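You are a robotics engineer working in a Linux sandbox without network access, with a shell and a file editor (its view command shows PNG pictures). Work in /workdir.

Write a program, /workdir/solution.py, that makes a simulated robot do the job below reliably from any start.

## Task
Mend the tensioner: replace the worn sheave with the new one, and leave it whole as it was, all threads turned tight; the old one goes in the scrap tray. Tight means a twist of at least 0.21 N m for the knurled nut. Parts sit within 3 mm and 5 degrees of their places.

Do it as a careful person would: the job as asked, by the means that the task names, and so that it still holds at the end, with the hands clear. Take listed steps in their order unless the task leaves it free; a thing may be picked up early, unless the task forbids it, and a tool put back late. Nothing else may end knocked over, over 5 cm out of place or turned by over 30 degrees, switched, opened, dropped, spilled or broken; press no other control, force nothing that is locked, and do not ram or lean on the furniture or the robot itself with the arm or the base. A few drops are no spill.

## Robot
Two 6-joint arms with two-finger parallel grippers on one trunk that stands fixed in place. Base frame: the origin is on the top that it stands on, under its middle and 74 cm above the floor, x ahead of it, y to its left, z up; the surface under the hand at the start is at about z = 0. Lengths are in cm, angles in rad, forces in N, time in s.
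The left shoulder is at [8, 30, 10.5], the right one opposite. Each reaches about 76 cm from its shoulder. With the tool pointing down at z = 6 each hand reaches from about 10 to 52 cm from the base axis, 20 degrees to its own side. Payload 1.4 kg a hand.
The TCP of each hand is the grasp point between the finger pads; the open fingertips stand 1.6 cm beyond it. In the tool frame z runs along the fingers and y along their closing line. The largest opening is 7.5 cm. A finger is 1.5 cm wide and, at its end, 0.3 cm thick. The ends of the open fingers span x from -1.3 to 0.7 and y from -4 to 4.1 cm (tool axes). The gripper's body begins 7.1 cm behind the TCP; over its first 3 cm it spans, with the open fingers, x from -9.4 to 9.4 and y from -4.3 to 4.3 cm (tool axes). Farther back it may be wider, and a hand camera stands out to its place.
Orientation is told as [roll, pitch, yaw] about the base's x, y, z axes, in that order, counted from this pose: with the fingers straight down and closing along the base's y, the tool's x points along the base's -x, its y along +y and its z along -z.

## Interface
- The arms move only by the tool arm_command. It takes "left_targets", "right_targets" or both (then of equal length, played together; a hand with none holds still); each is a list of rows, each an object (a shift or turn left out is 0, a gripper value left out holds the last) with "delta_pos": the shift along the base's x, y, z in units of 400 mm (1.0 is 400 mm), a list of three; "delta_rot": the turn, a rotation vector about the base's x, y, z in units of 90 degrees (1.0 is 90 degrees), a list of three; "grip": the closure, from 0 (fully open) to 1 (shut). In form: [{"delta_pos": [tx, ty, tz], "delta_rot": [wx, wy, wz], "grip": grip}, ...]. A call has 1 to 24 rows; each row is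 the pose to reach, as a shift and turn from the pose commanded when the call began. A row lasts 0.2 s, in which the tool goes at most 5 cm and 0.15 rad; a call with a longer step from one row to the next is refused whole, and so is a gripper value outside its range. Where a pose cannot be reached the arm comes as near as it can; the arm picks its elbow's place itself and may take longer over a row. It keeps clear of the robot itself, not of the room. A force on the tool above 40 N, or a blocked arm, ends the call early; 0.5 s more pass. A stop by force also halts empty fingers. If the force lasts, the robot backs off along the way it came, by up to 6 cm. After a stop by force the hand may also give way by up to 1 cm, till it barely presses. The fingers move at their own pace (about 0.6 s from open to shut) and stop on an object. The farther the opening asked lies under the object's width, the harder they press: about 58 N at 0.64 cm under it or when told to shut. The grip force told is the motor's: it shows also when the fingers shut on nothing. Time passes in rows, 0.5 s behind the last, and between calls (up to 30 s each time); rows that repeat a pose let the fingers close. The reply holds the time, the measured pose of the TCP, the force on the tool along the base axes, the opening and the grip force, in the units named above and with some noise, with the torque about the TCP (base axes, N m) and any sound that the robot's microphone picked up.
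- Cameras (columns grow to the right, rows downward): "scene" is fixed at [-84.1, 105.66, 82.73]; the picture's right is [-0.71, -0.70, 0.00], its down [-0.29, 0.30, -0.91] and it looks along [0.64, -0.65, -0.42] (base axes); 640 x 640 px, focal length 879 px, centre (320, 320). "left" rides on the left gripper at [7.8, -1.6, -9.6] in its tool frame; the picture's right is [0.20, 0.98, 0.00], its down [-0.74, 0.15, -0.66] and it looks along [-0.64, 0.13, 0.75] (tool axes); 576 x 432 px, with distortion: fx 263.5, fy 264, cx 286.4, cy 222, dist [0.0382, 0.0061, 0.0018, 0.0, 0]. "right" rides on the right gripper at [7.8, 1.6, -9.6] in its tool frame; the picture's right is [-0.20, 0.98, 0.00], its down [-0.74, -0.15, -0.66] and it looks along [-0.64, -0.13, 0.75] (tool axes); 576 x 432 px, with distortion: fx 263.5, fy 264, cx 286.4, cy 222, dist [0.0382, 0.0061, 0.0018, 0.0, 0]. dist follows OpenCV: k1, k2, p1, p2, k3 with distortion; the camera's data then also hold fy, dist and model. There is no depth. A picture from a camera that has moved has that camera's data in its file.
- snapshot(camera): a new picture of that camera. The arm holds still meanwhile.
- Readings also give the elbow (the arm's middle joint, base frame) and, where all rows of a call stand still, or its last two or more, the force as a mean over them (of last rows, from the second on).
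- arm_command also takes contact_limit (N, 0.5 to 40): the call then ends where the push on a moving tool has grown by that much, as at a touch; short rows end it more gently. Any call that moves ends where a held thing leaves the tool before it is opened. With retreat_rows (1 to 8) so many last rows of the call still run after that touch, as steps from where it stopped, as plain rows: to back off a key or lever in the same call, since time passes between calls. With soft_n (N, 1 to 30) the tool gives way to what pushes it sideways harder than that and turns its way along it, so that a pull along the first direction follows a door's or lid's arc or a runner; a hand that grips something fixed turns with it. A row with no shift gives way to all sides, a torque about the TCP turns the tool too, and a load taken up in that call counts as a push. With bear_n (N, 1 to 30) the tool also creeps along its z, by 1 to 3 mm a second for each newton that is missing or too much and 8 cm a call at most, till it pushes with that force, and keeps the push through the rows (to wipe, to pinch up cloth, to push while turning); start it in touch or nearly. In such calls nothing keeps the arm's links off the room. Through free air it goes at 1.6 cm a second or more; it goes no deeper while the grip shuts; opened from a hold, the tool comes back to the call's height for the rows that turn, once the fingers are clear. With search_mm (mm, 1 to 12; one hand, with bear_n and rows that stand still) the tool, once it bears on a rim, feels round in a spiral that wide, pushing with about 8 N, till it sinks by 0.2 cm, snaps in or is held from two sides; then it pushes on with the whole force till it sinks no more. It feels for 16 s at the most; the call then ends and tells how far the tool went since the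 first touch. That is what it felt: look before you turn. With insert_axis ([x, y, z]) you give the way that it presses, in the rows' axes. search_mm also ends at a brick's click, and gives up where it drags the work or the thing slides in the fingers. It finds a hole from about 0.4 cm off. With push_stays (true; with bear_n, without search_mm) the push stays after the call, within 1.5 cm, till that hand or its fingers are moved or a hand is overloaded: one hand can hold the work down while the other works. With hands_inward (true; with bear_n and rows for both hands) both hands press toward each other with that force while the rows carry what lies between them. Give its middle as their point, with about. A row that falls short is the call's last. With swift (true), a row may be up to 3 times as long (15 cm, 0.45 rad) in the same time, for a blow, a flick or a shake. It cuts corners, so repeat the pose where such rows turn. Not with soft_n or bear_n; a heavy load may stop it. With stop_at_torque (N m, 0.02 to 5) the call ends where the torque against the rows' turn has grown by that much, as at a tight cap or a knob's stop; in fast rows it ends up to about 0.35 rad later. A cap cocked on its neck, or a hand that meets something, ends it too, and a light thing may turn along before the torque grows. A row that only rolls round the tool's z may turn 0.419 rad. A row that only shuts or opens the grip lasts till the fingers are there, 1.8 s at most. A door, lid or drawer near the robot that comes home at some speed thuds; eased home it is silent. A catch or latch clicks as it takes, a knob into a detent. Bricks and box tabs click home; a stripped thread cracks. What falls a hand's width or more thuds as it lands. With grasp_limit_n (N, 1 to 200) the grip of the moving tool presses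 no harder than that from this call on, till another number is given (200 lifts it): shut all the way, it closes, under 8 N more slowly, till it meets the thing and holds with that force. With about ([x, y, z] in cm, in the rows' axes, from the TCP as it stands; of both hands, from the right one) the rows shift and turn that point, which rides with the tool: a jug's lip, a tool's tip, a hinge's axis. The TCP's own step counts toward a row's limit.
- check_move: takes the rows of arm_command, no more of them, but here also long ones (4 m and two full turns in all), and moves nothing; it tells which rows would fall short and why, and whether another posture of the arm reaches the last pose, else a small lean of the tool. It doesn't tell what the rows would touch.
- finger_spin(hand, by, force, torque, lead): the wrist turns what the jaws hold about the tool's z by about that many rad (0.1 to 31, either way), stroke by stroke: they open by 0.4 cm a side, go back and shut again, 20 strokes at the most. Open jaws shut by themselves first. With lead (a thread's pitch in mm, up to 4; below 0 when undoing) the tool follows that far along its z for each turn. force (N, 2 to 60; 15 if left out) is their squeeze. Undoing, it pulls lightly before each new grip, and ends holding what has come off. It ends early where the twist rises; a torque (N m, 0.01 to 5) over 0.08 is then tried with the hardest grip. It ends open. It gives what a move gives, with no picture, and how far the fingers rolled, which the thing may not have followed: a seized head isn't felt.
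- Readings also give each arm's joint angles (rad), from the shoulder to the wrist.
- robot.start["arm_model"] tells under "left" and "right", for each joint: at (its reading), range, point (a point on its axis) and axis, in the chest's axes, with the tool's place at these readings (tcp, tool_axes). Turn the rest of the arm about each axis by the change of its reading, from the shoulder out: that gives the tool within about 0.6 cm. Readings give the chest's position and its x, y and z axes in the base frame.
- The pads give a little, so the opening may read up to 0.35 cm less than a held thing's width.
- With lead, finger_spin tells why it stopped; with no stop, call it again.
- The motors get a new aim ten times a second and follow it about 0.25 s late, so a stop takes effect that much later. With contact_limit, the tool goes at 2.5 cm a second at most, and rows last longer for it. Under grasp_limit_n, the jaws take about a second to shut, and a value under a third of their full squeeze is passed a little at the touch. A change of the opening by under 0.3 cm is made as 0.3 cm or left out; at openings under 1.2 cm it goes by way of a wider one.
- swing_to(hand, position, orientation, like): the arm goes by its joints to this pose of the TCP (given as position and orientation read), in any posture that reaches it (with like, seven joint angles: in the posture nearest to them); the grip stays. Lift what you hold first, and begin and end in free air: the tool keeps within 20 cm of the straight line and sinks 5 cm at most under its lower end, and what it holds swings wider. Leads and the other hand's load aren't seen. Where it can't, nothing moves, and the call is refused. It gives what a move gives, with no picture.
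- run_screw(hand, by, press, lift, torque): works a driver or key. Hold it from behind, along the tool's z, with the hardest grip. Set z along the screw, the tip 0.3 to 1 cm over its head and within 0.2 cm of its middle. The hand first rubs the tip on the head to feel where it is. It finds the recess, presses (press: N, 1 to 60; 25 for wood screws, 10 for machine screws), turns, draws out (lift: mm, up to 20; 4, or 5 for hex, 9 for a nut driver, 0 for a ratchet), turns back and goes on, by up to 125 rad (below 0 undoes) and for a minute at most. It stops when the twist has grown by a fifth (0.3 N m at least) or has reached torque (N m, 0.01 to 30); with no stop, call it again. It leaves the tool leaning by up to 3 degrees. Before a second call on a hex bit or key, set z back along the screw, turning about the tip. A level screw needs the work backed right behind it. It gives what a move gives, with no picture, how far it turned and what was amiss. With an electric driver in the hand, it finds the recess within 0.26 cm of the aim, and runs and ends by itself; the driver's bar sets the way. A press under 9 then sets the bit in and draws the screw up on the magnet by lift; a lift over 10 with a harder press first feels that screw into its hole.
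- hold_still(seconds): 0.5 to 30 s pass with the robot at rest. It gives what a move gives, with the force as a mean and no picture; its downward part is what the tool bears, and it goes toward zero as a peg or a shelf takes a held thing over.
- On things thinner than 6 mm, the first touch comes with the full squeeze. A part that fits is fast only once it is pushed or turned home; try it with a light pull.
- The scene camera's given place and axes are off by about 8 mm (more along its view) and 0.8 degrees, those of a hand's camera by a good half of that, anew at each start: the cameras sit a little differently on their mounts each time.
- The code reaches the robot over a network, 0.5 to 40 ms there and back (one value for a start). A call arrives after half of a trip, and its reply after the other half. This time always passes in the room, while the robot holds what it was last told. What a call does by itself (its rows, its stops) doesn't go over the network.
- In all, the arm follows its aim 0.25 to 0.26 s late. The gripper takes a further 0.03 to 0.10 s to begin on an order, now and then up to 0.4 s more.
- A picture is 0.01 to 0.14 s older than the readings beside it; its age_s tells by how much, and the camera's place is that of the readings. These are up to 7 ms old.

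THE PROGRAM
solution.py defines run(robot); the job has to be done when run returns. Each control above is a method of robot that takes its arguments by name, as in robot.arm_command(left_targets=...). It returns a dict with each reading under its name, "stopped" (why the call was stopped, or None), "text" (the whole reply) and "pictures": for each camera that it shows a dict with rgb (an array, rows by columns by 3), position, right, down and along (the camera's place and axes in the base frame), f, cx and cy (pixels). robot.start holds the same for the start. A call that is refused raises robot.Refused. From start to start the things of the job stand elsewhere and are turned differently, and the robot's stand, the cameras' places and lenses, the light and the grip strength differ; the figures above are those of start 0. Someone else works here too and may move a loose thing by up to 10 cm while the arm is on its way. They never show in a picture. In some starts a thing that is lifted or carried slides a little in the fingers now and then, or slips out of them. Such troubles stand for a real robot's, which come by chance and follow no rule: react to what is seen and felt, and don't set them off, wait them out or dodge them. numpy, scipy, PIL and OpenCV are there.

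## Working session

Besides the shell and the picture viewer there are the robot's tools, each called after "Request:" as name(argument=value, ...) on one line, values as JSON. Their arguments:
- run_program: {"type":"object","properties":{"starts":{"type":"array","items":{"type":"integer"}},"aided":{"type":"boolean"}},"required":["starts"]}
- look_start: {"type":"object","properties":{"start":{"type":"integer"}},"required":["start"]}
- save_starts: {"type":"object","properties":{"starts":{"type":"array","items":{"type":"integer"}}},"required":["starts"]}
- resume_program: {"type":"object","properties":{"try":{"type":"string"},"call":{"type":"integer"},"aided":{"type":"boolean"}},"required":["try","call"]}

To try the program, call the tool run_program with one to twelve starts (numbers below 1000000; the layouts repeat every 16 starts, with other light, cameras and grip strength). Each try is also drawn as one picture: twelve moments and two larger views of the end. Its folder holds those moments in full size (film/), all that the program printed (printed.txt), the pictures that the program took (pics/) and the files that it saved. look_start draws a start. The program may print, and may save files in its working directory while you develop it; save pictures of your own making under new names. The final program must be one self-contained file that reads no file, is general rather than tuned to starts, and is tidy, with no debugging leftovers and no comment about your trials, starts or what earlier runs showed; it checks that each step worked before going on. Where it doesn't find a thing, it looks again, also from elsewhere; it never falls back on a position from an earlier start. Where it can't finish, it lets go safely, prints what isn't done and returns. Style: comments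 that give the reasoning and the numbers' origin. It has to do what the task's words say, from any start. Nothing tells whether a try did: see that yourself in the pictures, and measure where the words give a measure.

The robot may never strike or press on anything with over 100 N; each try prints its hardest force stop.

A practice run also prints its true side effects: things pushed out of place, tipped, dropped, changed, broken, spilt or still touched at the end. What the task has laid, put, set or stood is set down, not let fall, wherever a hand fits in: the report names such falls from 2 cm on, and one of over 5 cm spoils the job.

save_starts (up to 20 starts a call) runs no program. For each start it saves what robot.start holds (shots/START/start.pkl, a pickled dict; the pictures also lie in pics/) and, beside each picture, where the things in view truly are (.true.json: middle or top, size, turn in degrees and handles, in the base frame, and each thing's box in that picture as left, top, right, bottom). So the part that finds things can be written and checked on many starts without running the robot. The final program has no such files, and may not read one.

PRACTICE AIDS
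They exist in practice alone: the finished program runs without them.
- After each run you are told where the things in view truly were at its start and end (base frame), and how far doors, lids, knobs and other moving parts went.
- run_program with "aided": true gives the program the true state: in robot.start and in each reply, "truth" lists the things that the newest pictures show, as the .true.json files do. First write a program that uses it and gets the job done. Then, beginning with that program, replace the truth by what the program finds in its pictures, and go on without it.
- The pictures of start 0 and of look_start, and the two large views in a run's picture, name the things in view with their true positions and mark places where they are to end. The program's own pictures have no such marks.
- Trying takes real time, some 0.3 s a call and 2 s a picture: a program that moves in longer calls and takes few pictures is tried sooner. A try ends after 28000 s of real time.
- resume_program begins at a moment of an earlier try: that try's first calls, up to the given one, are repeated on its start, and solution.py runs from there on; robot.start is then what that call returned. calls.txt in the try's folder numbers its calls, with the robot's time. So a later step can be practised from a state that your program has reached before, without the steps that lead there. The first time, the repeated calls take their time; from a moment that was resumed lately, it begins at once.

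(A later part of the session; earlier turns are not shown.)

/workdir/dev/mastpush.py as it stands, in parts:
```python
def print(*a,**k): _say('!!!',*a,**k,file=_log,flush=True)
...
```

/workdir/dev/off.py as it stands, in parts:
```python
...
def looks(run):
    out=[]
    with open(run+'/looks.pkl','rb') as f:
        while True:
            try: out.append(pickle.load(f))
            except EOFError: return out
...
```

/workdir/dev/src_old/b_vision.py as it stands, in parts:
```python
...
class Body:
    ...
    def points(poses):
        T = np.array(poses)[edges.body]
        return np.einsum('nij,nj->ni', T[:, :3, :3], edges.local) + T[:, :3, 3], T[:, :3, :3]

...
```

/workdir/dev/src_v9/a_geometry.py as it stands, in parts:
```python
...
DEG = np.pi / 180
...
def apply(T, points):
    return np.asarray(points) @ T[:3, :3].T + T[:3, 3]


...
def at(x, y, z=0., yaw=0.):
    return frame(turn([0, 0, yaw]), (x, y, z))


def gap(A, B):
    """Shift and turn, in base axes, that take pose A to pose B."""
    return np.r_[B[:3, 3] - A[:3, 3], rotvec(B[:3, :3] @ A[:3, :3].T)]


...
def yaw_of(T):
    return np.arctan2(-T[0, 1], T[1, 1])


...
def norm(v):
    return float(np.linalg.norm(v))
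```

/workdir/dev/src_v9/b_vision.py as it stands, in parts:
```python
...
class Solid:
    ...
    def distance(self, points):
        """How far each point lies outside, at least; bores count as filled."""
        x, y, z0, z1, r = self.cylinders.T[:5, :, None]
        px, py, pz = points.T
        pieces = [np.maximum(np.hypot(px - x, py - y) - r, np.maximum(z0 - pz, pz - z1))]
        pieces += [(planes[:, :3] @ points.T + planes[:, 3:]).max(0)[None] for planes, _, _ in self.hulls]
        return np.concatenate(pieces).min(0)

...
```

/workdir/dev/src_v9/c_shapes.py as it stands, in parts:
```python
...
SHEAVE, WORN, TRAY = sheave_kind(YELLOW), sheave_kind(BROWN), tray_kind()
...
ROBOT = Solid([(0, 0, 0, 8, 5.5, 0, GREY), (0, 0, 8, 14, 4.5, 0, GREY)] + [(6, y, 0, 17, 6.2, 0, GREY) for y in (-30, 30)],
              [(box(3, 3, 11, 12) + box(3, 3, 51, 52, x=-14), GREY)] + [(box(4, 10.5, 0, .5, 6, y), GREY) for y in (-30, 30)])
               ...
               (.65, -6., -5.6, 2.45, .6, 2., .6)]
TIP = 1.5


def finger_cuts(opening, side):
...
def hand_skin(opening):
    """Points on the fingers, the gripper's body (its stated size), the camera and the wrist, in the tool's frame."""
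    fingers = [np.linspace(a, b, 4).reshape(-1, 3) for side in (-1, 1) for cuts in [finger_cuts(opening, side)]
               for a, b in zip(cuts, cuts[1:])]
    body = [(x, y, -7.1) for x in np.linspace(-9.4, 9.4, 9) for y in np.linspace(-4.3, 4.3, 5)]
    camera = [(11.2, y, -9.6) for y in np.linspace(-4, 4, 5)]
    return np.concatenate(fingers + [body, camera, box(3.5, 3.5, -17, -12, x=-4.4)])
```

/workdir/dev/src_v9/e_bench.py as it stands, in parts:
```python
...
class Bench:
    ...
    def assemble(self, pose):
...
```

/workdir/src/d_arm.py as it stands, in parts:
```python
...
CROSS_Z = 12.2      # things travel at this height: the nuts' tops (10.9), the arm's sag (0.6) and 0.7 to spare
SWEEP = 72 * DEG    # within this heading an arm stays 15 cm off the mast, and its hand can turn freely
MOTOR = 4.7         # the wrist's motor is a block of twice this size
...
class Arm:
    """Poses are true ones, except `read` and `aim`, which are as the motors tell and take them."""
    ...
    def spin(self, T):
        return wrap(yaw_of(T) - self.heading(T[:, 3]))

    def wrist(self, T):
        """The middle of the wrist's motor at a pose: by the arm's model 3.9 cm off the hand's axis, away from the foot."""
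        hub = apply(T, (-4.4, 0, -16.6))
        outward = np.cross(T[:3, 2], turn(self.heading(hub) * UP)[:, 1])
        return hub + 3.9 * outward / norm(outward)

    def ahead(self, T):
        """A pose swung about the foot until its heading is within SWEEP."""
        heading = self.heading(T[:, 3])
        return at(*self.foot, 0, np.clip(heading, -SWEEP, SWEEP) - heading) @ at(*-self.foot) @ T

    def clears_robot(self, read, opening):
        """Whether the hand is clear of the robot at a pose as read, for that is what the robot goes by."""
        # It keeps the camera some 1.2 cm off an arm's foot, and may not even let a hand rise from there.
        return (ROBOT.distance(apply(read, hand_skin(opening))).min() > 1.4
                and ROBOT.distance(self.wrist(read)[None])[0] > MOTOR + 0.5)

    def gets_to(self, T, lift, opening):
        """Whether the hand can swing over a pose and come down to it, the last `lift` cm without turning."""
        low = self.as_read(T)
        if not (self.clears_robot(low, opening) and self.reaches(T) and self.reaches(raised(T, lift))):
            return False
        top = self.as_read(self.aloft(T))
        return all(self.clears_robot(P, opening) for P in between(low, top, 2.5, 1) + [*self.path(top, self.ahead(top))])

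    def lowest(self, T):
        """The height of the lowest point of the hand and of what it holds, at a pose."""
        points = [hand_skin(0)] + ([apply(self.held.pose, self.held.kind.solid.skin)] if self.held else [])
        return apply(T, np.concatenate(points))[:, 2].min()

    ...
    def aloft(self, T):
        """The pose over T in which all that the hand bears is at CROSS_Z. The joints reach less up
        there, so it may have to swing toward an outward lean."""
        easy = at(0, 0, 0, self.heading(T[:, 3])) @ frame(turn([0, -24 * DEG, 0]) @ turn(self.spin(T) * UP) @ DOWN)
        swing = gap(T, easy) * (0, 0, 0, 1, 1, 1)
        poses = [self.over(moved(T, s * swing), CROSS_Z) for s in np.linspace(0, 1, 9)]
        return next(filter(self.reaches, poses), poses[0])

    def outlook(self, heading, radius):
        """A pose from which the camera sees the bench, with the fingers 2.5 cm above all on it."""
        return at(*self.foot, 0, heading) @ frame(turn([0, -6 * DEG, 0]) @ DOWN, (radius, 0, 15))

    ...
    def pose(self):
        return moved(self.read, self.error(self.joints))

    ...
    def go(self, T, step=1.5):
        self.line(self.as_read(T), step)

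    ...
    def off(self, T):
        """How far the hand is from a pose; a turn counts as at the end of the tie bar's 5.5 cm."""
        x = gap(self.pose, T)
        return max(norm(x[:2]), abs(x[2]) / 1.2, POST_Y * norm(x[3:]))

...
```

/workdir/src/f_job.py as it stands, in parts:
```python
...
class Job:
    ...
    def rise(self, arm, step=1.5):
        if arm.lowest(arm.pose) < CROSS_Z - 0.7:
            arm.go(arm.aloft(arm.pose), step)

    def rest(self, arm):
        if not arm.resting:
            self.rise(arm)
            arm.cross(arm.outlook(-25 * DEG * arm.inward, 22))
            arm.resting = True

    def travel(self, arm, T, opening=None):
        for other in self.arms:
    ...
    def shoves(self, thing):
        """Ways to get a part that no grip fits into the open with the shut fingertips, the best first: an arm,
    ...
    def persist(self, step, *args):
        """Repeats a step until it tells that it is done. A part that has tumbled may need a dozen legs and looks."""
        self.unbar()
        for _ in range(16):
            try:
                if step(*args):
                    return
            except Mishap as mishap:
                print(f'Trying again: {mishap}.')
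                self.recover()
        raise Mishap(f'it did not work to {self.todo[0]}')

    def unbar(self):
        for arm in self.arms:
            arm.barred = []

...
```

Request:
run_program(starts=[42004], aided=true)

```text
start 42004: the program ran to its end; ended at 37 s after 336 calls; force stops 0; side effects: none; picture: runs/056_start42004/film.png
truly, at the start (base frame, cm): sheave middle [25.5, 0.5, 3.0], turned -90.0 degrees; sheave middle [25.5, -10.5, 3.0], turned -90.0 degrees; sheave middle [25.5, 0.5, 6.3], turned -90.0 degrees; sheave middle [9.0, 14.1, 1.2], turned -131.0 degrees; tie bar middle [25.5, -5.0, 9.0], turned -90.0 degrees; knurled nut middle [25.5, 0.5, 10.2], turned -90.0 degrees; knurled nut middle [25.5, -10.5, 10.2], turned -90.0 degrees; worn sheave middle [25.5, -10.5, 6.3], turned -90.0 degrees; scrap top [25.1, -28.5, 0.4], turned -88.0 degrees; scrap tray middle [25.1, -28.5, 1.6], turned -88.0 degrees; tensioner leaflet middle [49.1, 8.7, 13.3], turned -86.0 degrees; repair clipboard middle [58.0, -53.0, 0.6], turned -99.0 degrees; sheave grease tin middle [63.0, 40.0, 3.8], turned -131.0 degrees
truly, at the end (base frame, cm): sheave middle [25.5, 0.5, 3.0], turned -90.0 degrees; sheave middle [25.5, -10.5, 3.0], turned -90.0 degrees; sheave middle [25.5, 0.5, 6.3], turned -90.0 degrees; shaft spacer middle [25.5, 0.5, 8.0], turned -90.0 degrees; sheave middle [9.0, 14.1, 1.2], turned -131.0 degrees; shaft spacer middle [25.5, -10.5, 8.0], turned -90.0 degrees; tie bar middle [25.5, -5.0, 9.0], turned -90.0 degrees; knurled nut middle [25.5, 0.5, 10.2], turned -90.0 degrees; knurled nut middle [25.5, -10.5, 10.2], turned -90.0 degrees; worn sheave middle [25.5, -10.5, 6.3], turned -90.0 degrees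; scrap top [25.1, -28.5, 0.4], turned -88.0 degrees; scrap tray middle [25.1, -28.5, 1.6], turned -88.0 degrees; tensioner leaflet middle [49.1, 8.7, 13.3], turned -86.0 degrees; sheave grease tin middle [63.0, 40.0, 3.8], turned -131.0 degrees
rest (25, 22) [25.9 39.3 14.9] [-0.44 -0.12  1.83  1.33  1.57 -0.  ]
 reasons {'the arm would meet the other arm': 1, '.': 105, "the arm would meet the robot's body": 4}
 blocked by other arm, largest gaps [(6.7, np.float64(9.9), 6.7, -1, 17)]
 free, smallest gaps [(np.float64(7.8), np.float64(7.8), 10.0, 15, 20), (8.1, np.float64(10.6), 8.1, 1, 16), (np.float64(8.6), np.float64(8.6), 10.7, 3, 16), (np.float64(8.8), np.float64(8.8), 10.1, 10, 18), (8.8, np.float64(8.9), 8.8, 16, 21), (np.float64(8.9), np.float64(8.9), 10.8, 7, 16)]
rest (40, 28) [27.5 47.9 15. ] [-0.69  0.1   1.61  1.32  1.57  0.  ]
 reasons {'.': 108, "the arm would meet the robot's body": 2}
 blocked by other arm, largest gaps []
 free, smallest gaps [(7.6, np.float64(10.8), 7.6, 14, 16), (np.float64(7.8), np.float64(7.8), 9.1, 13, 17), (np.float64(7.9), np.float64(7.9), 10.9, 14, 20), (np.float64(8.3), np.float64(8.3), 9.2, 10, 15), (np.float64(8.4), np.float64(8.4), 10.6, 8, 16), (np.float64(8.4), np.float64(8.4), 10.7, 13, 20)]
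rest (50, 30) [25.2 52.9 15. ] [-0.87  0.18  1.52  1.34  1.57  0.  ]
 reasons {'.': 109, "the arm would meet the robot's body": 1}
 blocked by other arm, largest gaps []
 free, smallest gaps [(7.7, np.float64(9.5), 7.7, 16, 21), (7.7, np.float64(10.3), 7.7, 16, 19), (8.0, np.float64(10.4), 8.0, 0, 16), (8.3, np.float64(11.3), 8.3, 0, 15), (8.5, np.float64(11.6), 8.5, 16, 16), (8.6, np.float64(11.0), 8.6, 18, 19)]
```

```bash
cd /workdir; python - <<'EOF'
p='/workdir/src/d_arm.py'
s=open(p).read()
a=s.index("    def clears_robot(self"); b=s.index("    def gets_to(self")
s=s[:a]+'''    def clears_robot(self, read, opening):
        """Whether the hand is clear of the robot at a pose as read, for that is what the robot goes by."""
        def room(points):       # the other arm's elbow takes up 7.5 cm round its foot
            return np.minimum(ROBOT.distance(points), np.linalg.norm(points[:, :2] - self.foot * (1, -1), axis=1) - 7.5).min()

        # The robot keeps the camera some 1.2 cm off an arm's foot.
        return room(apply(read, hand_skin(opening))) > 1.4 and room(self.wrist(read)[None]) > MOTOR + 0.5

'''+s[b:]
open(p,'w').write(s)
p='/workdir/src/f_job.py'
s=open(p).read()
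old='''        if arm.lowest(arm.pose) < CROSS_Z - 0.7:
            arm.go(arm.aloft(arm.pose), step)
'''
new='''        try:
            if arm.lowest(arm.pose) < CROSS_Z - 0.7:
                arm.go(arm.aloft(arm.pose), step)
        except Mishap:
            heading = arm.heading(arm.pose[:, 3])
            if abs(heading) > SWEEP:        # there the robot itself may be in the way, so the next try starts nearer the open
                way = gap(arm.pose, arm.ahead(arm.outlook(heading, 28)))[:3]
                arm.go(at(*3 * way / norm(way)) @ arm.pose, step)
            raise
'''
assert s.count(old)==1; s=s.replace(old,new)
old="arm.outlook(-25 * DEG * arm.inward, 22))"
assert s.count(old)==1; s=s.replace(old,"arm.outlook(-40 * DEG * arm.inward, 28))        # with the elbow away from the other arm")
old='''A part that has tumbled may need a dozen legs and looks."""
        self.unbar()
        for _ in range(16):'''
new='''A part that has tumbled may need twenty legs and looks."""
        self.unbar()
        for _ in range(30):'''
assert s.count(old)==1; s=s.replace(old,new)
open(p,'w').write(s)
EOF
python dev/final.py /tmp/f.py; cat dev/reachmap2.py | head -50; cat dev/off.py | head -60
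```

```text
1664 lines, longest 127
exec(open('/workdir/dev/off.py').read())
class R:
    start=pickle.load(open('/workdir/shots/6/start.pkl','rb'))
def setup(px=30.5,py=-10):
    job=Job(R); b=job.bench; b.assemble(at(px,py)); return job,b
job,b=setup(*map(float,sys.argv[1:3]))
for nut in (b.nuts[1],):
    nut.mounted=False; print(nut.name)
    for r in (7,8,9,10,12):
        row=''
        for ang in range(0,181,15):
            nut.pose=at(r*np.cos(ang*DEG),-r*np.sin(ang*DEG))
            w=job.way(nut,nut.pose,None)
            if w: row+=f' {w[0].name[0]}{np.degrees(np.arccos(-(w[2]@w[1])[2,2])):2.0f}'
            elif next(job.shoves(nut),None): row+='   s'
            else: row+='   X'
        print(f'{r:4.1f}',row,flush=True)
    nut.pose=None
import pickle,glob,sys,os,json
_cwd=os.getcwd(); os.chdir('/tmp')
exec(''.join(open('/workdir/'+f).read() for f in ['src/a_geometry.py','dev/dbg.py','src/b_vision.py','src/c_shapes.py','src/d_arm.py','src/e_bench.py','src/f_job.py']))
os.chdir(_cwd); print=_say
@lru_cache(None)
def shots(run): return sorted((f[:-4] for f in glob.glob(run+'/pics/*.png') if not os.path.basename(f).startswith('000')),key=lambda f:int(os.path.basename(f).split('_')[0]))
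def picture(run,shot):
    b=shots(run)[shot]; d=json.load(open(b+'.json')); d['rgb']=cv2.imread(b+'.png')[:,:,::-1]; return d
def looks(run):
    out=[]
    with open(run+'/looks.pkl','rb') as f:
        while True:
            try: out.append(pickle.load(f))
            except EOFError: return out
def view_of(run,L): return View(picture(run,L['shot']))
def bodies_of(L,key='pose'):
    return [Body(globals()[t['kind']].solid,t[key],t['held'],t['spread'],t['mounted'] or t['spread'] is not None) for t in L['things']]+[Body(s,np.eye(4),True,used=False) for s in hand_solids(round(L['opening'],1))]
class FakeArm:
    def __init__(s,run,L):
        s.view=view_of(run,L); s.pose=L['pose']; s.mount=L['mount']; s.opening=L['opening']; s.held=None; s.name=L['arm']
    def hand_bodies(s): return Arm.hand_bodies(s)
def scene(run,L):
    b=Bench(); b.things=[]
    for t in L['things']:
        T=Thing(t['name'],globals()[t['kind']]); T.pose=t['before']; T.mounted=t['mounted']; T.fallen=t['fallen']; b.things.append(T)
        if t['name']=='plate': b.plate=T
    for t in L['missing']:
        T=Thing(t['name'],globals()[t['kind']]); T.last=t['last']; T.fallen=t['fallen']; b.things.append(T)
    return b,FakeArm(run,L)
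def named(b,n): return next(t for t in b.things if t.name==n)
```

```bash
cd /workdir; ls shots/6 shots/6/pics; python - <<'EOF'
import json
d=json.load(open('/workdir/shots/6/pics/000_scene.true.json'))
print(type(d), (d if isinstance(d,list) else d.get('things',d))[:2] if isinstance(d,list) else list(d.items())[:1])
EOF
```

```text
shots/6:
pics
start.pkl

shots/6/pics:
000_left.json
000_left.png
000_left.true.json
000_right.json
000_right.png
000_right.true.json
000_scene.json
000_scene.png
000_scene.true.json
<class 'dict'> [('time_s', 0.0)]
```

```bash
cd /workdir; python -c "
import json
d=json.load(open('/workdir/shots/6/pics/000_scene.true.json'))
print(d.keys()); k=[k for k in d if isinstance(d[k],list)][0]; print(d[k][:2])"
cat > dev/newmap.py <<'EOF'
exec(open('/workdir/dev/off.py').read())
class R:
    start=pickle.load(open('/workdir/shots/6/start.pkl','rb'))
job=Job(R); b=job.bench; b.assemble(at(25.5,-5))
b.new.seat=b.stacks[0][2].seat
for t in b.nuts+[b.bar]+b.stacks[0][2:]: t.pose=None; t.mounted=False
ys=range(4,40,3)
print('    ',''.join(f'{y:4d}' for y in ys))
for x in map(int,sys.argv[1:]):
    row=''
    for y in ys:
        b.new.pose=at(x,y)
        if ROBOT.distance(apply(b.new.pose,SHEAVE.solid.skin)).min()<0: row+='   #'; continue
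        w=job.way(b.new,b.new.pose,b.new.seat); tag='D'
        if not w: w=job.way(b.new,b.new.pose,None); tag=''
        if w: row+=f'{tag+w[0].name[0]+"%d"%round(np.degrees(np.arccos(-(w[2]@w[1])[2,2]))):>4s}'
        else: row+='   X'
    print(f'{x:4d}',row,flush=True)
EOF
(python dev/newmap.py 0 3 6 9 > /tmp/a.txt & python dev/newmap.py 12 15 18 21 > /tmp/b.txt; wait); cat /tmp/a.txt /tmp/b.txt
```

```text
dict_keys(['time_s', 'things'])
[{'name': 'sheave', 'centre': [30.5, -4.5, 3.0], 'size': [9.0, 9.0, 2.4], 'yaw': -90.0, 'tilt': 0, 'foot_top_z': [1.8, 4.2], 'box': [171, 372, 242, 412]}, {'name': 'sheave', 'centre': [30.5, -15.5, 3.0], 'size': [9.0, 9.0, 2.4], 'yaw': -90.0, 'tilt': 0, 'foot_top_z': [1.8, 4.2], 'box': [227, 327, 291, 361]}]
        4   7  10  13  16  19  22  25  28  31  34  37
   0    #   # l42Dr20   #   #   #   #   #   #   #   #
   3    #   # l42Dr14   #   #   #   #   #   #   #   #
   6    #   #Dr14Dr14   #   #   #   #   #   #   #   #
   9    #Dr14 Dr8Dr14   #   #   #   #   #   #   #   #
        4   7  10  13  16  19  22  25  28  31  34  37
  12  Dr8 Dr8Dr14Dr14   #   #   #   #   #   #   #   #
  15  Dr8 Dr8Dr14Dr14Dl14Dl14 r42   #   #   #   #   X
  18  Dr8 Dr8Dr14Dr14Dl14Dl14Dl14   X   X   X   XDl14
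  21  l30Dr14Dr14Dl14Dl14Dl14Dl14Dl14Dl14Dl14Dl14Dl14
```

```bash
cd /workdir; cat > dev/footmap.py <<'EOF'
exec(open('/workdir/dev/off.py').read())
class R:
    start=pickle.load(open('/workdir/shots/6/start.pkl','rb'))
if sys.argv[1]=='old':
    Arm.clears_robot=lambda self,read,opening:(ROBOT.distance(apply(read, hand_skin(opening))).min() > 0.5 and ROBOT.distance(self.wrist(read)[None])[0] > MOTOR + 0.5)
job=Job(R); b=job.bench; b.assemble(at(30.5,5))
b.new.seat=b.stacks[0][2].seat
for t in b.nuts+[b.bar]+b.stacks[0][2:]: t.pose=None; t.mounted=False
hs=range(-45,46,30)
print(sys.argv[1],''.join(f'{y:10d}' for y in hs))
for r in (11,12,13,14,15,16):
    row=''
    for h in hs:
        b.new.pose=at(6+r*np.cos(h*DEG),30+r*np.sin(h*DEG))
        w=job.way(b.new,b.new.pose,None)
        if w:
            H=w[2]@w[1]; row+=f'{w[0].name[0]+"%d/%d"%(round(np.degrees(np.arcsin(H[:3,2]@np.r_[np.cos(yaw_of(H)),np.sin(yaw_of(H)),0]))),round(w[0].spin(H)/DEG)):>10s}'
        else: row+=f'{"s" if next(job.shoves(b.new),None) else "X":>10s}'
    print(f'{r:3d}',row,flush=True)
EOF
(timeout 550 python dev/footmap.py old > /tmp/a.txt & timeout 550 python dev/footmap.py new > /tmp/b.txt; wait); cat /tmp/a.txt /tmp/b.txt
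python - <<'EOF'
import json,glob,numpy as np
for s in range(16):
    for f in glob.glob(f'/workdir/shots/{s}/pics/000_scene.true.json'):
        T=json.load(open(f))['things']
        n=[t['centre'] for t in T if t['name']=='sheave' and t['centre'][2]<2]
        if n: print(s,n[0][:2],'r to foot',round(min(np.hypot(n[0][0]-6,n[0][1]-y) for y in (30,-30)),1),'to mast',round(np.hypot(*n[0][:2]),1))
EOF
```

```text
old        -45       -15        15        45
 11      r42/0         X         X         X
 12     r30/30         s         s         s
 13     l14/62    l14/62    l14/62    l14/62
 14      l8/61     l8/61     l8/61     l8/61
 15      l8/61     l8/61     l8/61     l8/61
 16      l8/61     l8/61     l8/61     l8/61
new        -45       -15        15        45
 11          s         X         X         X
 12     r42/31         X         X         X
 13      r42/0         s         s         s
 14      l8/61     l8/61     l8/61     l8/61
 15      l8/61     l8/61     l8/61     l8/61
 16      l8/61     l8/61     l8/61     l8/61
0 [23.2, 32.9] r to foot 17.4 to mast 40.3
1 [31.9, 20.1] r to foot 27.7 to mast 37.7
2 [9.3, 12.9] r to foot 17.4 to mast 15.9
3 [14.2, 18.3] r to foot 14.3 to mast 23.2
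4 [9.0, 14.1] r to foot 16.2 to mast 16.7
5 [25.7, 25.6] r to foot 20.2 to mast 36.3
6 [17.6, 12.3] r to foot 21.2 to mast 21.5
7 [28.9, 33.1] r to foot 23.1 to mast 43.9
8 [13.3, 10.5] r to foot 20.8 to mast 16.9
9 [27.8, 22.6] r to foot 23.0 to mast 35.8
10 [34.1, 23.8] r to foot 28.8 to mast 41.6
11 [33.4, 31.2] r to foot 27.4 to mast 45.7
12 [30.3, 13.3] r to foot 29.5 to mast 33.1
13 [25.9, 34.1] r to foot 20.3 to mast 42.8
14 [21.3, 35.4] r to foot 16.2 to mast 41.3
15 [34.7, 33.9] r to foot 29.0 to mast 48.5
```

```bash
cd /workdir; python - <<'EOF'
p='/workdir/src/d_arm.py'
s=open(p).read()
a=s.index("    def clears_robot(self"); b=s.index("    def gets_to(self")
s=s[:a]+'''    def clears_robot(self, read, opening):
        """Whether the hand is clear of the robot at a pose as read, for that is what the robot goes by."""
        # It wants 0.4 cm round the hand, 1.2 round the camera, and 7.5 round the other arm's foot for that one's elbow.
        pieces = (apply(read, hand_skin(opening)), 0.5), (apply(read, CAMERA), 1.4), (self.wrist(read)[None], MOTOR + 0.5)
        return all(min(ROBOT.distance(p).min(), np.linalg.norm(p[:, :2] - self.foot * (1, -1), axis=1).min() - 7.5) > room
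                   for p, room in pieces)

'''+s[b:]
open(p,'w').write(s)
p='/workdir/src/c_shapes.py'
s=open(p).read()
s=s.replace('''    camera = [(11.2, y, -9.6) for y in np.linspace(-4, 4, 5)]
    return np.concatenate(fingers + [body, camera, box''','''    return np.concatenate(fingers + [body, CAMERA, box''')
s=s.replace('''TIP = 1.5
''','''TIP = 1.5
CAMERA = [(11.2, y, -9.6) for y in np.linspace(-4, 4, 5)]       # its outer edge, for either hand
''')
open(p,'w').write(s)
EOF
grep -n "CAMERA\|TIP\b" src/*.py | cut -c1-150; python dev/final.py /tmp/f.py; timeout 500 python dev/footmap.py new; sh dev/mkx.sh dev/drops.py
```

```text
src/c_shapes.py:56:        tip = np.array([min(0, 1.1 * lean) - 0.05, 0, TIP])
src/c_shapes.py:58:        z = TIP * np.cos(lean) + FINGER_CUTS[0][0] * abs(np.sin(lean)) - depth
src/c_shapes.py:103:TIP = 1.5
src/c_shapes.py:104:CAMERA = [(11.2, y, -9.6) for y in np.linspace(-4, 4, 5)]       # its outer edge, for either hand
src/c_shapes.py:126:    return np.concatenate(fingers + [body, CAMERA, box(3.5, 3.5, -17, -12, x=-4.4)])
src/d_arm.py:112:        pieces = (apply(read, hand_skin(opening)), 0.5), (apply(read, CAMERA), 1.4), (self.wrist(read)[None], MOTOR + 0.5)
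1663 lines, longest 127
new        -45       -15        15        45
 11     r42/31         X         X         X
 12     r42/31         s         s         s
 13     l14/62    l14/62    l14/62    l14/62
 14      l8/61     l8/61     l8/61     l8/61
 15      l8/61     l8/61     l8/61     l8/61
 16      l8/61     l8/61     l8/61     l8/61
```

Request:
run_program(starts=[42002,42004,42003,42008,42000,42006], aided=true)

```text
start 42002: the program ran to its end; ended at 2111 s after 1112 calls; force stops 0; side effects: none; picture: runs/057_start42002/film.png
truly, at the start (base frame, cm): sheave middle [30.5, 0.5, 3.0], turned -90.0 degrees; sheave middle [30.5, -10.5, 3.0], turned -90.0 degrees; sheave middle [30.5, 0.5, 6.3], turned -90.0 degrees; sheave middle [9.3, 12.9, 1.2], turned -123.0 degrees; shaft spacer middle [30.5, -10.5, 8.0], turned -90.0 degrees; tie bar middle [30.5, -5.0, 9.0], turned -90.0 degrees; knurled nut middle [30.5, 0.5, 10.2], turned -90.0 degrees; knurled nut middle [30.5, -10.5, 10.2], turned -90.0 degrees; worn sheave middle [30.5, -10.5, 6.3], turned -90.0 degrees; scrap top [22.5, -33.6, 0.4], turned -107.0 degrees; scrap tray middle [22.5, -33.6, 1.6], turned -107.0 degrees; sheave grease tin middle [68.0, 40.0, 3.8], turned -131.0 degrees; tensioner leaflet middle [63.3, 7.9, 13.3], turned -90.0 degrees; repair clipboard middle [63.0, -53.0, 0.6], turned -99.0 degrees
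truly, at the end (base frame, cm): sheave middle [30.5, 0.5, 3.0], turned -90.0 degrees; sheave middle [30.5, -10.5, 3.0], turned -90.0 degrees; sheave middle [30.5, 0.5, 6.3], turned -96.0 degrees; shaft spacer middle [30.5, 0.5, 8.0], turned -95.0 degrees; sheave middle [30.5, -10.5, 6.3], turned 156.0 degrees; shaft spacer middle [30.5, -10.5, 8.0], turned -109.0 degrees; tie bar middle [30.5, -5.1, 9.0], turned -90.0 degrees; knurled nut middle [30.5, 0.5, 10.2], turned 172.0 degrees; knurled nut middle [30.5, -10.5, 10.2], turned 173.0 degrees; worn sheave middle [22.6, -33.6, 1.6], turned -82.0 degrees; scrap top [22.5, -33.6, 0.4], turned -107.0 degrees; scrap tray middle [22.5, -33.6, 1.6], turned -107.0 degrees; repair clipboard middle [63.0, -53.0, 0.6], turned -99.0 degrees; sheave grease tin middle [68.0, 40.0, 3.8], turned -131.0 degrees
done 4

start 42004: the program ran to its end; ended at 1497 s after 890 calls; force stops 0; side effects: none; picture: runs/057_start42004/film.png
truly, at the start (base frame, cm): sheave middle [25.5, 0.5, 3.0], turned -90.0 degrees; sheave middle [25.5, -10.5, 3.0], turned -90.0 degrees; sheave middle [25.5, 0.5, 6.3], turned -90.0 degrees; sheave middle [9.0, 14.1, 1.2], turned -131.0 degrees; tie bar middle [25.5, -5.0, 9.0], turned -90.0 degrees; knurled nut middle [25.5, 0.5, 10.2], turned -90.0 degrees; knurled nut middle [25.5, -10.5, 10.2], turned -90.0 degrees; worn sheave middle [25.5, -10.5, 6.3], turned -90.0 degrees; scrap top [25.1, -28.5, 0.4], turned -88.0 degrees; scrap tray middle [25.1, -28.5, 1.6], turned -88.0 degrees; tensioner leaflet middle [49.1, 8.7, 13.3], turned -86.0 degrees; repair clipboard middle [58.0, -53.0, 0.6], turned -99.0 degrees; sheave grease tin middle [63.0, 40.0, 3.8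], turned -131.0 degrees
truly, at the end (base frame, cm): sheave middle [25.5, 0.5, 3.0], turned -90.0 degrees; sheave middle [25.5, -10.5, 3.0], turned -90.0 degrees; sheave middle [25.5, 0.5, 6.3], turned -92.0 degrees; shaft spacer middle [25.5, 0.5, 8.0], turned -98.0 degrees; sheave middle [25.5, -10.5, 6.3], turned 157.0 degrees; shaft spacer middle [25.6, -10.5, 8.0], turned 12.0 degrees; tie bar middle [25.6, -5.1, 9.0], turned -90.0 degrees; knurled nut middle [25.5, 0.5, 10.2], turned 17.0 degrees; knurled nut middle [25.5, -10.5, 10.2], turned 178.0 degrees; worn sheave middle [24.9, -28.8, 1.6], turned -72.0 degrees; scrap top [25.0, -28.8, 0.4], turned -87.0 degrees; scrap tray middle [25.0, -28.8, 1.6], turned -87.0 degrees; repair clipboard middle [58.0, -53.0, 0.6], turned -99.0 degrees; sheave grease tin middle [63.0, 40.0, 3.8], turned -131.0 degrees
done 4

start 42003: the program ran to its end; ended at 1383 s after 842 calls; force stops 0; side effects: none; picture: runs/057_start42003/film.png
truly, at the start (base frame, cm): sheave middle [25.5, -4.5, 3.0], turned -90.0 degrees; sheave middle [25.5, -15.5, 3.0], turned -90.0 degrees; sheave middle [25.5, -4.5, 6.3], turned -90.0 degrees; shaft spacer middle [25.5, -4.5, 8.0], turned -90.0 degrees; sheave middle [14.2, 18.3, 1.2], turned -4.0 degrees; shaft spacer middle [25.5, -15.5, 8.0], turned -90.0 degrees; tie bar middle [25.5, -10.0, 9.0], turned -90.0 degrees; knurled nut middle [25.5, -4.5, 10.2], turned -90.0 degrees; knurled nut middle [25.5, -15.5, 10.2], turned -90.0 degrees; worn sheave middle [25.5, -15.5, 6.3], turned -90.0 degrees; scrap top [37.9, -32.0, 0.4], turned -93.0 degrees; scrap tray middle [37.9, -32.0, 1.6], turned -93.0 degrees; sheave grease tin middle [63.0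, 35.0, 3.8], turned -131.0 degrees; tensioner leaflet middle [59.6, -7.3, 13.3], turned -90.0 degrees; repair clipboard middle [58.0, -58.0, 0.6], turned -99.0 degrees
truly, at the end (base frame, cm): sheave middle [25.5, -4.5, 3.0], turned -90.0 degrees; sheave middle [25.5, -15.5, 3.0], turned -90.0 degrees; sheave middle [25.5, -4.5, 6.3], turned -90.0 degrees; shaft spacer middle [25.5, -4.5, 8.0], turned -96.0 degrees; sheave middle [25.5, -15.5, 6.3], turned -59.0 degrees; shaft spacer middle [25.5, -15.5, 8.0], turned -76.0 degrees; tie bar middle [25.4, -10.1, 9.0], turned -90.0 degrees; knurled nut middle [25.5, -4.5, 10.2], turned 76.0 degrees; knurled nut middle [25.5, -15.5, 10.2], turned 62.0 degrees; worn sheave middle [37.9, -32.0, 1.6], turned -130.0 degrees; scrap top [37.9, -32.0, 0.4], turned -93.0 degrees; scrap tray middle [37.9, -32.0, 1.6], turned -93.0 degrees; repair clipboard middle [58.0, -58.0, 0.6], turned -99.0 degrees; sheave grease tin middle [63.0, 35.0, 3.8], turned -131.0 degrees
done 4

start 42008: the program ran to its end; ended at 1194 s after 778 calls; force stops 0; side effects: none; picture: runs/057_start42008/film.png
truly, at the start (base frame, cm): sheave middle [30.5, -4.5, 3.0], turned -90.0 degrees; sheave middle [30.5, -15.5, 3.0], turned -90.0 degrees; sheave middle [30.5, -4.5, 6.3], turned -90.0 degrees; sheave middle [13.3, 10.5, 1.2], turned -22.0 degrees; tie bar middle [30.5, -10.0, 9.0], turned -90.0 degrees; knurled nut middle [30.5, -4.5, 10.2], turned -90.0 degrees; knurled nut middle [30.5, -15.5, 10.2], turned -90.0 degrees; worn sheave middle [30.5, -15.5, 6.3], turned -90.0 degrees; scrap top [22.8, -36.3, 0.4], turned -81.0 degrees; scrap tray middle [22.8, -36.3, 1.6], turned -81.0 degrees;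 tensioner leaflet middle [60.0, -14.9, 13.3], turned -102.0 degrees; sheave grease tin middle [68.0, 35.0, 3.8], turned -131.0 degrees; repair clipboard middle [63.0, -58.0, 0.6], turned -99.0 degrees
truly, at the end (base frame, cm): sheave middle [30.5, -4.5, 3.0], turned -90.0 degrees; sheave middle [30.5, -15.5, 3.0], turned -92.0 degrees; sheave middle [30.5, -4.5, 6.3], turned -90.0 degrees; sheave middle [30.5, -15.5, 6.3], turned -63.0 degrees; tie bar middle [30.5, -10.0, 9.0], turned -90.0 degrees; knurled nut middle [30.5, -4.5, 10.2], turned -114.0 degrees; knurled nut middle [30.5, -15.5, 10.2], turned 162.0 degrees; worn sheave middle [22.9, -36.3, 1.6], turned -83.0 degrees; scrap top [22.7, -36.3, 0.4], turned -81.0 degrees; scrap tray middle [22.7, -36.3, 1.6], turned -81.0 degrees; repair clipboard middle [63.0, -58.0, 0.6], turned -99.0 degrees
done 3

start 42000: the program ran to its end; ended at 1305 s after 554 calls; force stops 0; side effects: none; picture: runs/057_start42000/film.png
truly, at the start (base frame, cm): sheave middle [25.5, 10.5, 3.0], turned -90.0 degrees; sheave middle [25.5, -0.5, 3.0], turned -90.0 degrees; sheave middle [25.5, 10.5, 6.3], turned -90.0 degrees; sheave middle [23.2, 32.9, 1.2], turned 83.0 degrees; tie bar middle [25.5, 5.0, 9.0], turned -90.0 degrees; knurled nut middle [25.5, 10.5, 10.2], turned -90.0 degrees; knurled nut middle [25.5, -0.5, 10.2], turned -90.0 degrees; worn sheave middle [25.5, -0.5, 6.3], turned -90.0 degrees; scrap tray middle [21.2, -21.8, 1.6], turned -73.0 degrees; repair clipboard middle [58.0, -43.0, 0.6], turned -99.0 degrees; tensioner leaflet middle [53.3, 1.0, 13.3], turned -78.0 degrees; sheave grease tin middle [63.0, 50.0, 3.8], turned -131.0 degrees
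truly, at the end (base frame, cm): sheave middle [25.5, 10.5, 3.0], turned -90.0 degrees; sheave middle [25.5, -0.5, 3.0], turned -90.0 degrees; shaft spacer middle [25.5, -0.5, 4.7], turned -90.0 degrees; sheave middle [25.5, 10.5, 6.3], turned -90.0 degrees; shaft spacer middle [25.5, 10.5, 8.0], turned -88.0 degrees; sheave middle [15.2, 31.9, 1.2], turned 84.0 degrees; shaft spacer middle [25.8, -39.8, 0.5], turned -173.0 degrees; tie bar middle [26.1, 42.0, 0.5], turned -14.0 degrees; knurled nut middle [23.9, 22.1, 0.7], turned -17.0 degrees; knurled nut middle [14.0, -7.7, 0.7], turned -14.0 degrees; worn sheave middle [21.1, -21.7, 1.6], turned -59.0 degrees; scrap top [21.2, -21.8, 0.4], turned -73.0 degrees; scrap tray middle [21.2, -21.8, 1.6], turned -73.0 degrees; repair clipboard middle [58.0, -43.0, 0.6], turned -99.0 degrees; sheave grease tin middle [63.0, 50.0, 3.8], turned -131.0 degrees
given up it did not work to put the new sheave on the tensioner 3

start 42006: the program ran to its end; ended at 1583 s after 872 calls; force stops 0; side effects: none; picture: runs/057_start42006/film.png
truly, at the start (base frame, cm): sheave middle [30.5, -4.5, 3.0], turned -90.0 degrees; sheave middle [30.5, -15.5, 3.0], turned -90.0 degrees; sheave middle [30.5, -4.5, 6.3], turned -90.0 degrees; sheave middle [17.6, 12.3, 1.2], turned 13.0 degrees; tie bar middle [30.5, -10.0, 9.0], turned -90.0 degrees; knurled nut middle [30.5, -4.5, 10.2], turned -90.0 degrees; knurled nut middle [30.5, -15.5, 10.2], turned -90.0 degrees; worn sheave middle [30.5, -15.5, 6.3], turned -90.0 degrees; scrap top [23.8, -36.6, 0.4], turned -70.0 degrees; scrap tray middle [23.8, -36.6, 1.6], turned -70.0 degrees; tensioner leaflet middle [52.8, -9.0, 13.3], turned -86.0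 degrees; sheave grease tin middle [68.0, 35.0, 3.8], turned -131.0 degrees; repair clipboard middle [63.0, -58.0, 0.6], turned -99.0 degrees
truly, at the end (base frame, cm): sheave middle [30.5, -4.5, 3.0], turned -90.0 degrees; sheave middle [30.5, -15.5, 3.0], turned -90.0 degrees; sheave middle [30.5, -4.5, 6.3], turned -105.0 degrees; sheave middle [30.5, -15.5, 6.3], turned -35.0 degrees; tie bar middle [30.5, -10.1, 9.0], turned -90.0 degrees; knurled nut middle [30.5, -4.5, 10.2], turned -59.0 degrees; knurled nut middle [30.5, -15.5, 10.2], turned 116.0 degrees; worn sheave middle [23.8, -36.6, 1.6], turned -79.0 degrees; scrap top [23.8, -36.6, 0.4], turned -70.0 degrees; scrap tray middle [23.8, -36.6, 1.6], turned -70.0 degrees; repair clipboard middle [63.0, -58.0, 0.6], turned -99.0 degrees
done 4
```

```bash
cd /workdir; grep -n "DROP\|!!!\|STEP\|drag\|turned to" runs/057_start42000/log.txt | cut -c1-150 | uniq -f1 -c | tail -22; grep -n "truth:.* sheave \[1[0-9]\.[0-9], 3" runs/057_start42000/log.txt | head -3 | cut -c1-250
```

```text
      1 41:STEP right nut on the bench call 35 real 39 cpu 7
      1 140:DROP right nut [21.44 -3.42 11.83] 14
      1 143:!!! Trying again: dropped on purpose.
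      1 405:!!! Trying again: the right arm stopped: stopped in row 8 (right hand): the held thing left the tool; the commanded pose is now the measured one.
      1 665:!!! Trying again: the right arm stopped: stopped in row 17 (right hand): the held thing left the tool; the commanded pose is now the measured one.
      1 942:STEP left nut on the bench call 179 real 454 cpu 158
      1 1045:DROP left nut [23.99 21.69 12.08] 27
      1 1048:!!! Trying again: dropped on purpose.
      1 1398:STEP tie bar on the bench call 298 real 694 cpu 214
      1 1415:DROP tie bar [21.11  6.15 12.15] 3
      1 1418:!!! Trying again: dropped on purpose.
      1 1940:!!! Trying again: the left arm stopped: stopped in row 6 (left hand): the held thing left the tool; the commanded pose is now the measured one.
      1 2546:STEP right upper spacer on the bench call 365 real 876 cpu 285
      1 2578:STEP worn sheave in the scrap tray call 390 real 902 cpu 286
      1 2612:STEP new sheave on the tensioner call 417 real 924 cpu 287
      1 2622:!!! Trying again: the new sheave is not where it was.
     29 2623:!!! Trying again: no hand can get at the new sheave.
      1 2809:!!! Given up it did not work to put the new sheave on the tensioner
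2619:      truth: sheave [15.2, 31.9, 1.2] y84.0 t0
```

View /workdir/runs/057_start42000/film.png

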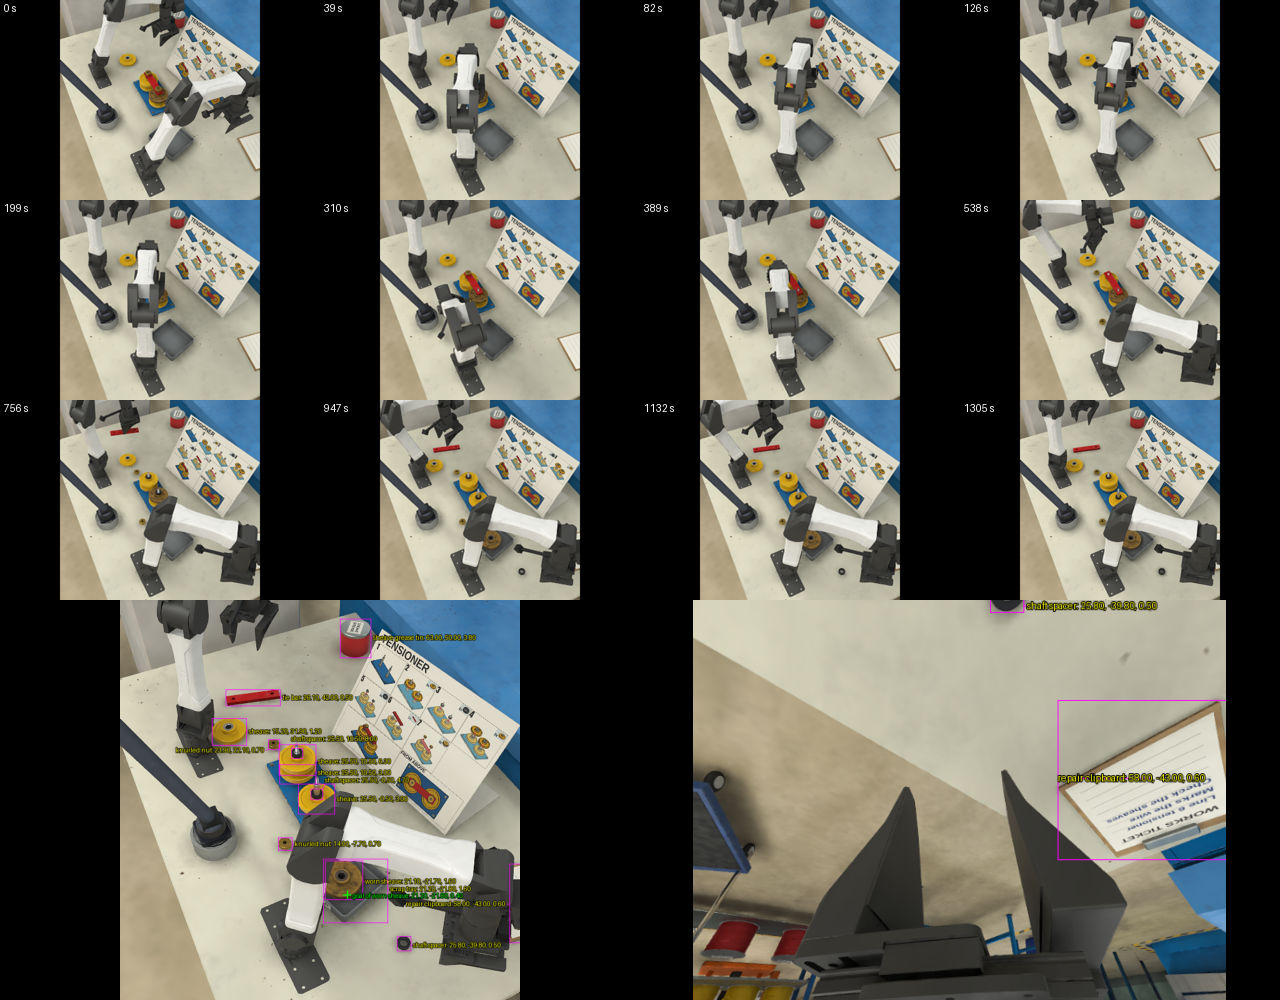

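```bash
cd /workdir; sed -n '2612,2632p' runs/057_start42000/log.txt | cut -c1-260; sed -n '2540,2612p' runs/057_start42000/log.txt | grep -o "look [0-9]* \[[0-9]*\] .\|new sheave [^|]*" | paste - - | tail -8
```

```text
STEP new sheave on the tensioner call 417 real 924 cpu 287
   [419] t=835.0 r pos [ 21.01 -22.18  13.68] spin 60 lag [-0.09 -0.01 -0.08] [0.2 0.  0.1] F [-3.   0.3 -1.7] w 5.24 0.1   
   [420] t=840.1 r pos [ 27.26 -47.9   14.96] spin 1 lag [-0.22  0.08 -0.02] [ 0.2 -0.3  0.6] F [-1.1  1.3 -1.3] w 5.24 0.0   
   [421] t=842.4 l pos [23.28 32.95 13.84] spin 60 lag [0.13 0.26 0.09] [-0.3 -0.   0.1] F [0.6 1.8 0.9] w 5.24 0.0   
   [422] t=843.9 l pos [23.08 32.6   9.21] spin 61 lag [-0.09 -0.07  0.14] [0.1 0.4 0.1] F [1.3 1.1 1.6] w 5.24 0.1   
  look 118 [423] l pos [23.12 32.55  9.17] surprise [-0.  0. -0.] [-0.1  0.  -0. ] sd 0.09 0/0 | tie bar 65/65 [26.13 41.96 -0.  ] yaw 166.0 | new sheave 136/137 [23.26 32.86  0.  ]
   [424] t=846.0 l pos [23.12 32.64  5.23] spin 61 lag [-0.1  -0.1   0.07] [0.  0.2 0.3] F [ 0.9 -1.9  0. ] w 5.24 0.1   
      truth: sheave [15.2, 31.9, 1.2] y84.0 t0
  look 119 [425] l pos [23.18 32.61  5.25] surprise [ 0.   -0.    0.01] [ 0. -0. -0.] sd 0.09 0/0 | tie bar 53/53 [26.1  42.11 -0.  ] yaw 166.2 | new sheave 0/159 [23.26 32.86  0.  ]
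  spot new sheave [15.5 31.5  0. ] -> [15.21 31.94  0.  ] yaw 0 tilt 0 139/143
!!! Trying again: the new sheave is not where it was.
!!! Trying again: no hand can get at the new sheave.
   [426] t=861.7 l pos [23.14 32.56 13.86] spin 61 lag [-0.04 -0.04  0.09] [0.  0.  0.1] F [-2.2  0.8 -3.1] w 5.24 0.1   
   [427] t=864.6 l pos [21.65 33.39 14.94] spin 1 lag [-0.01  0.09 -0.06] [0.6 0.1 1. ] F [ 0.6  0.3 -1. ] w 7.49 0.0   
  look 120 [428] l pos [21.64 33.36 14.97] surprise [-0.   -0.02  0.04] [ 0.  -0.   0.1] sd 0.08 37/38 | tie bar 84/84 [26.13 41.95 -0.  ] yaw 166.0 | left nut 37/37 [24.01 22.09 -0.  ]
  spot new sheave [17.  32.5  0. ] -> [15.23 31.86 -0.  ] yaw -0 tilt 0 42/42
   [429] t=866.3 l pos [26.33 34.21 15.07] spin 0 lag [-0.23 -0.13  0.07] [ 0.1  0.2 -0.1] F [-1.7 -0.3 -1.4] w 7.49 0.1   
  look 121 [430] l pos [26.33 34.16 15.04] surprise [ 0.   -0.01  0.04] [ 0. -0.  0.] sd 0.08 17/18 | tie bar 90/90 [26.1  41.94 -0.  ] yaw 166.0 | new sheave 0/0 [15.23 31.86 -0.  ]
!!! Trying again: no hand can get at the new sheave.
   [431] t=880.5 l pos [21.99 33.13 15.08] spin 0 lag [ 0.3  -0.03  0.07] [ 0.1 -0.6 -0. ] F [0.4 0.4 0.4] w 7.49 0.1   
  look 122 [432] l pos [21.95 33.11 15.07] surprise [-0.02 -0.02  0.03] [-0.  0. -0.] sd 0.08 45/46 | tie bar 84/84 [26.09 41.96 -0.  ] yaw 166.0 | left nut 37/37 [24.   22.09 -0.  ]
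look 108 [384] r	look 109 [391] r
look 110 [394] r	new sheave 52/56 [23.25 32.88  0.  ] 
look 111 [397] r	new sheave 38/44 [23.24 32.83  0.  ] 
look 112 [400] r	new sheave 36/39 [23.24 32.75  0.  ] 
look 113 [403] r	new sheave 52/57 [23.25 32.91  0.  ] 
look 114 [406] r	look 115 [408] r
look 116 [410] r	look 117 [418] r
new sheave on the tensioner call 417 real 924 cpu 287	
```

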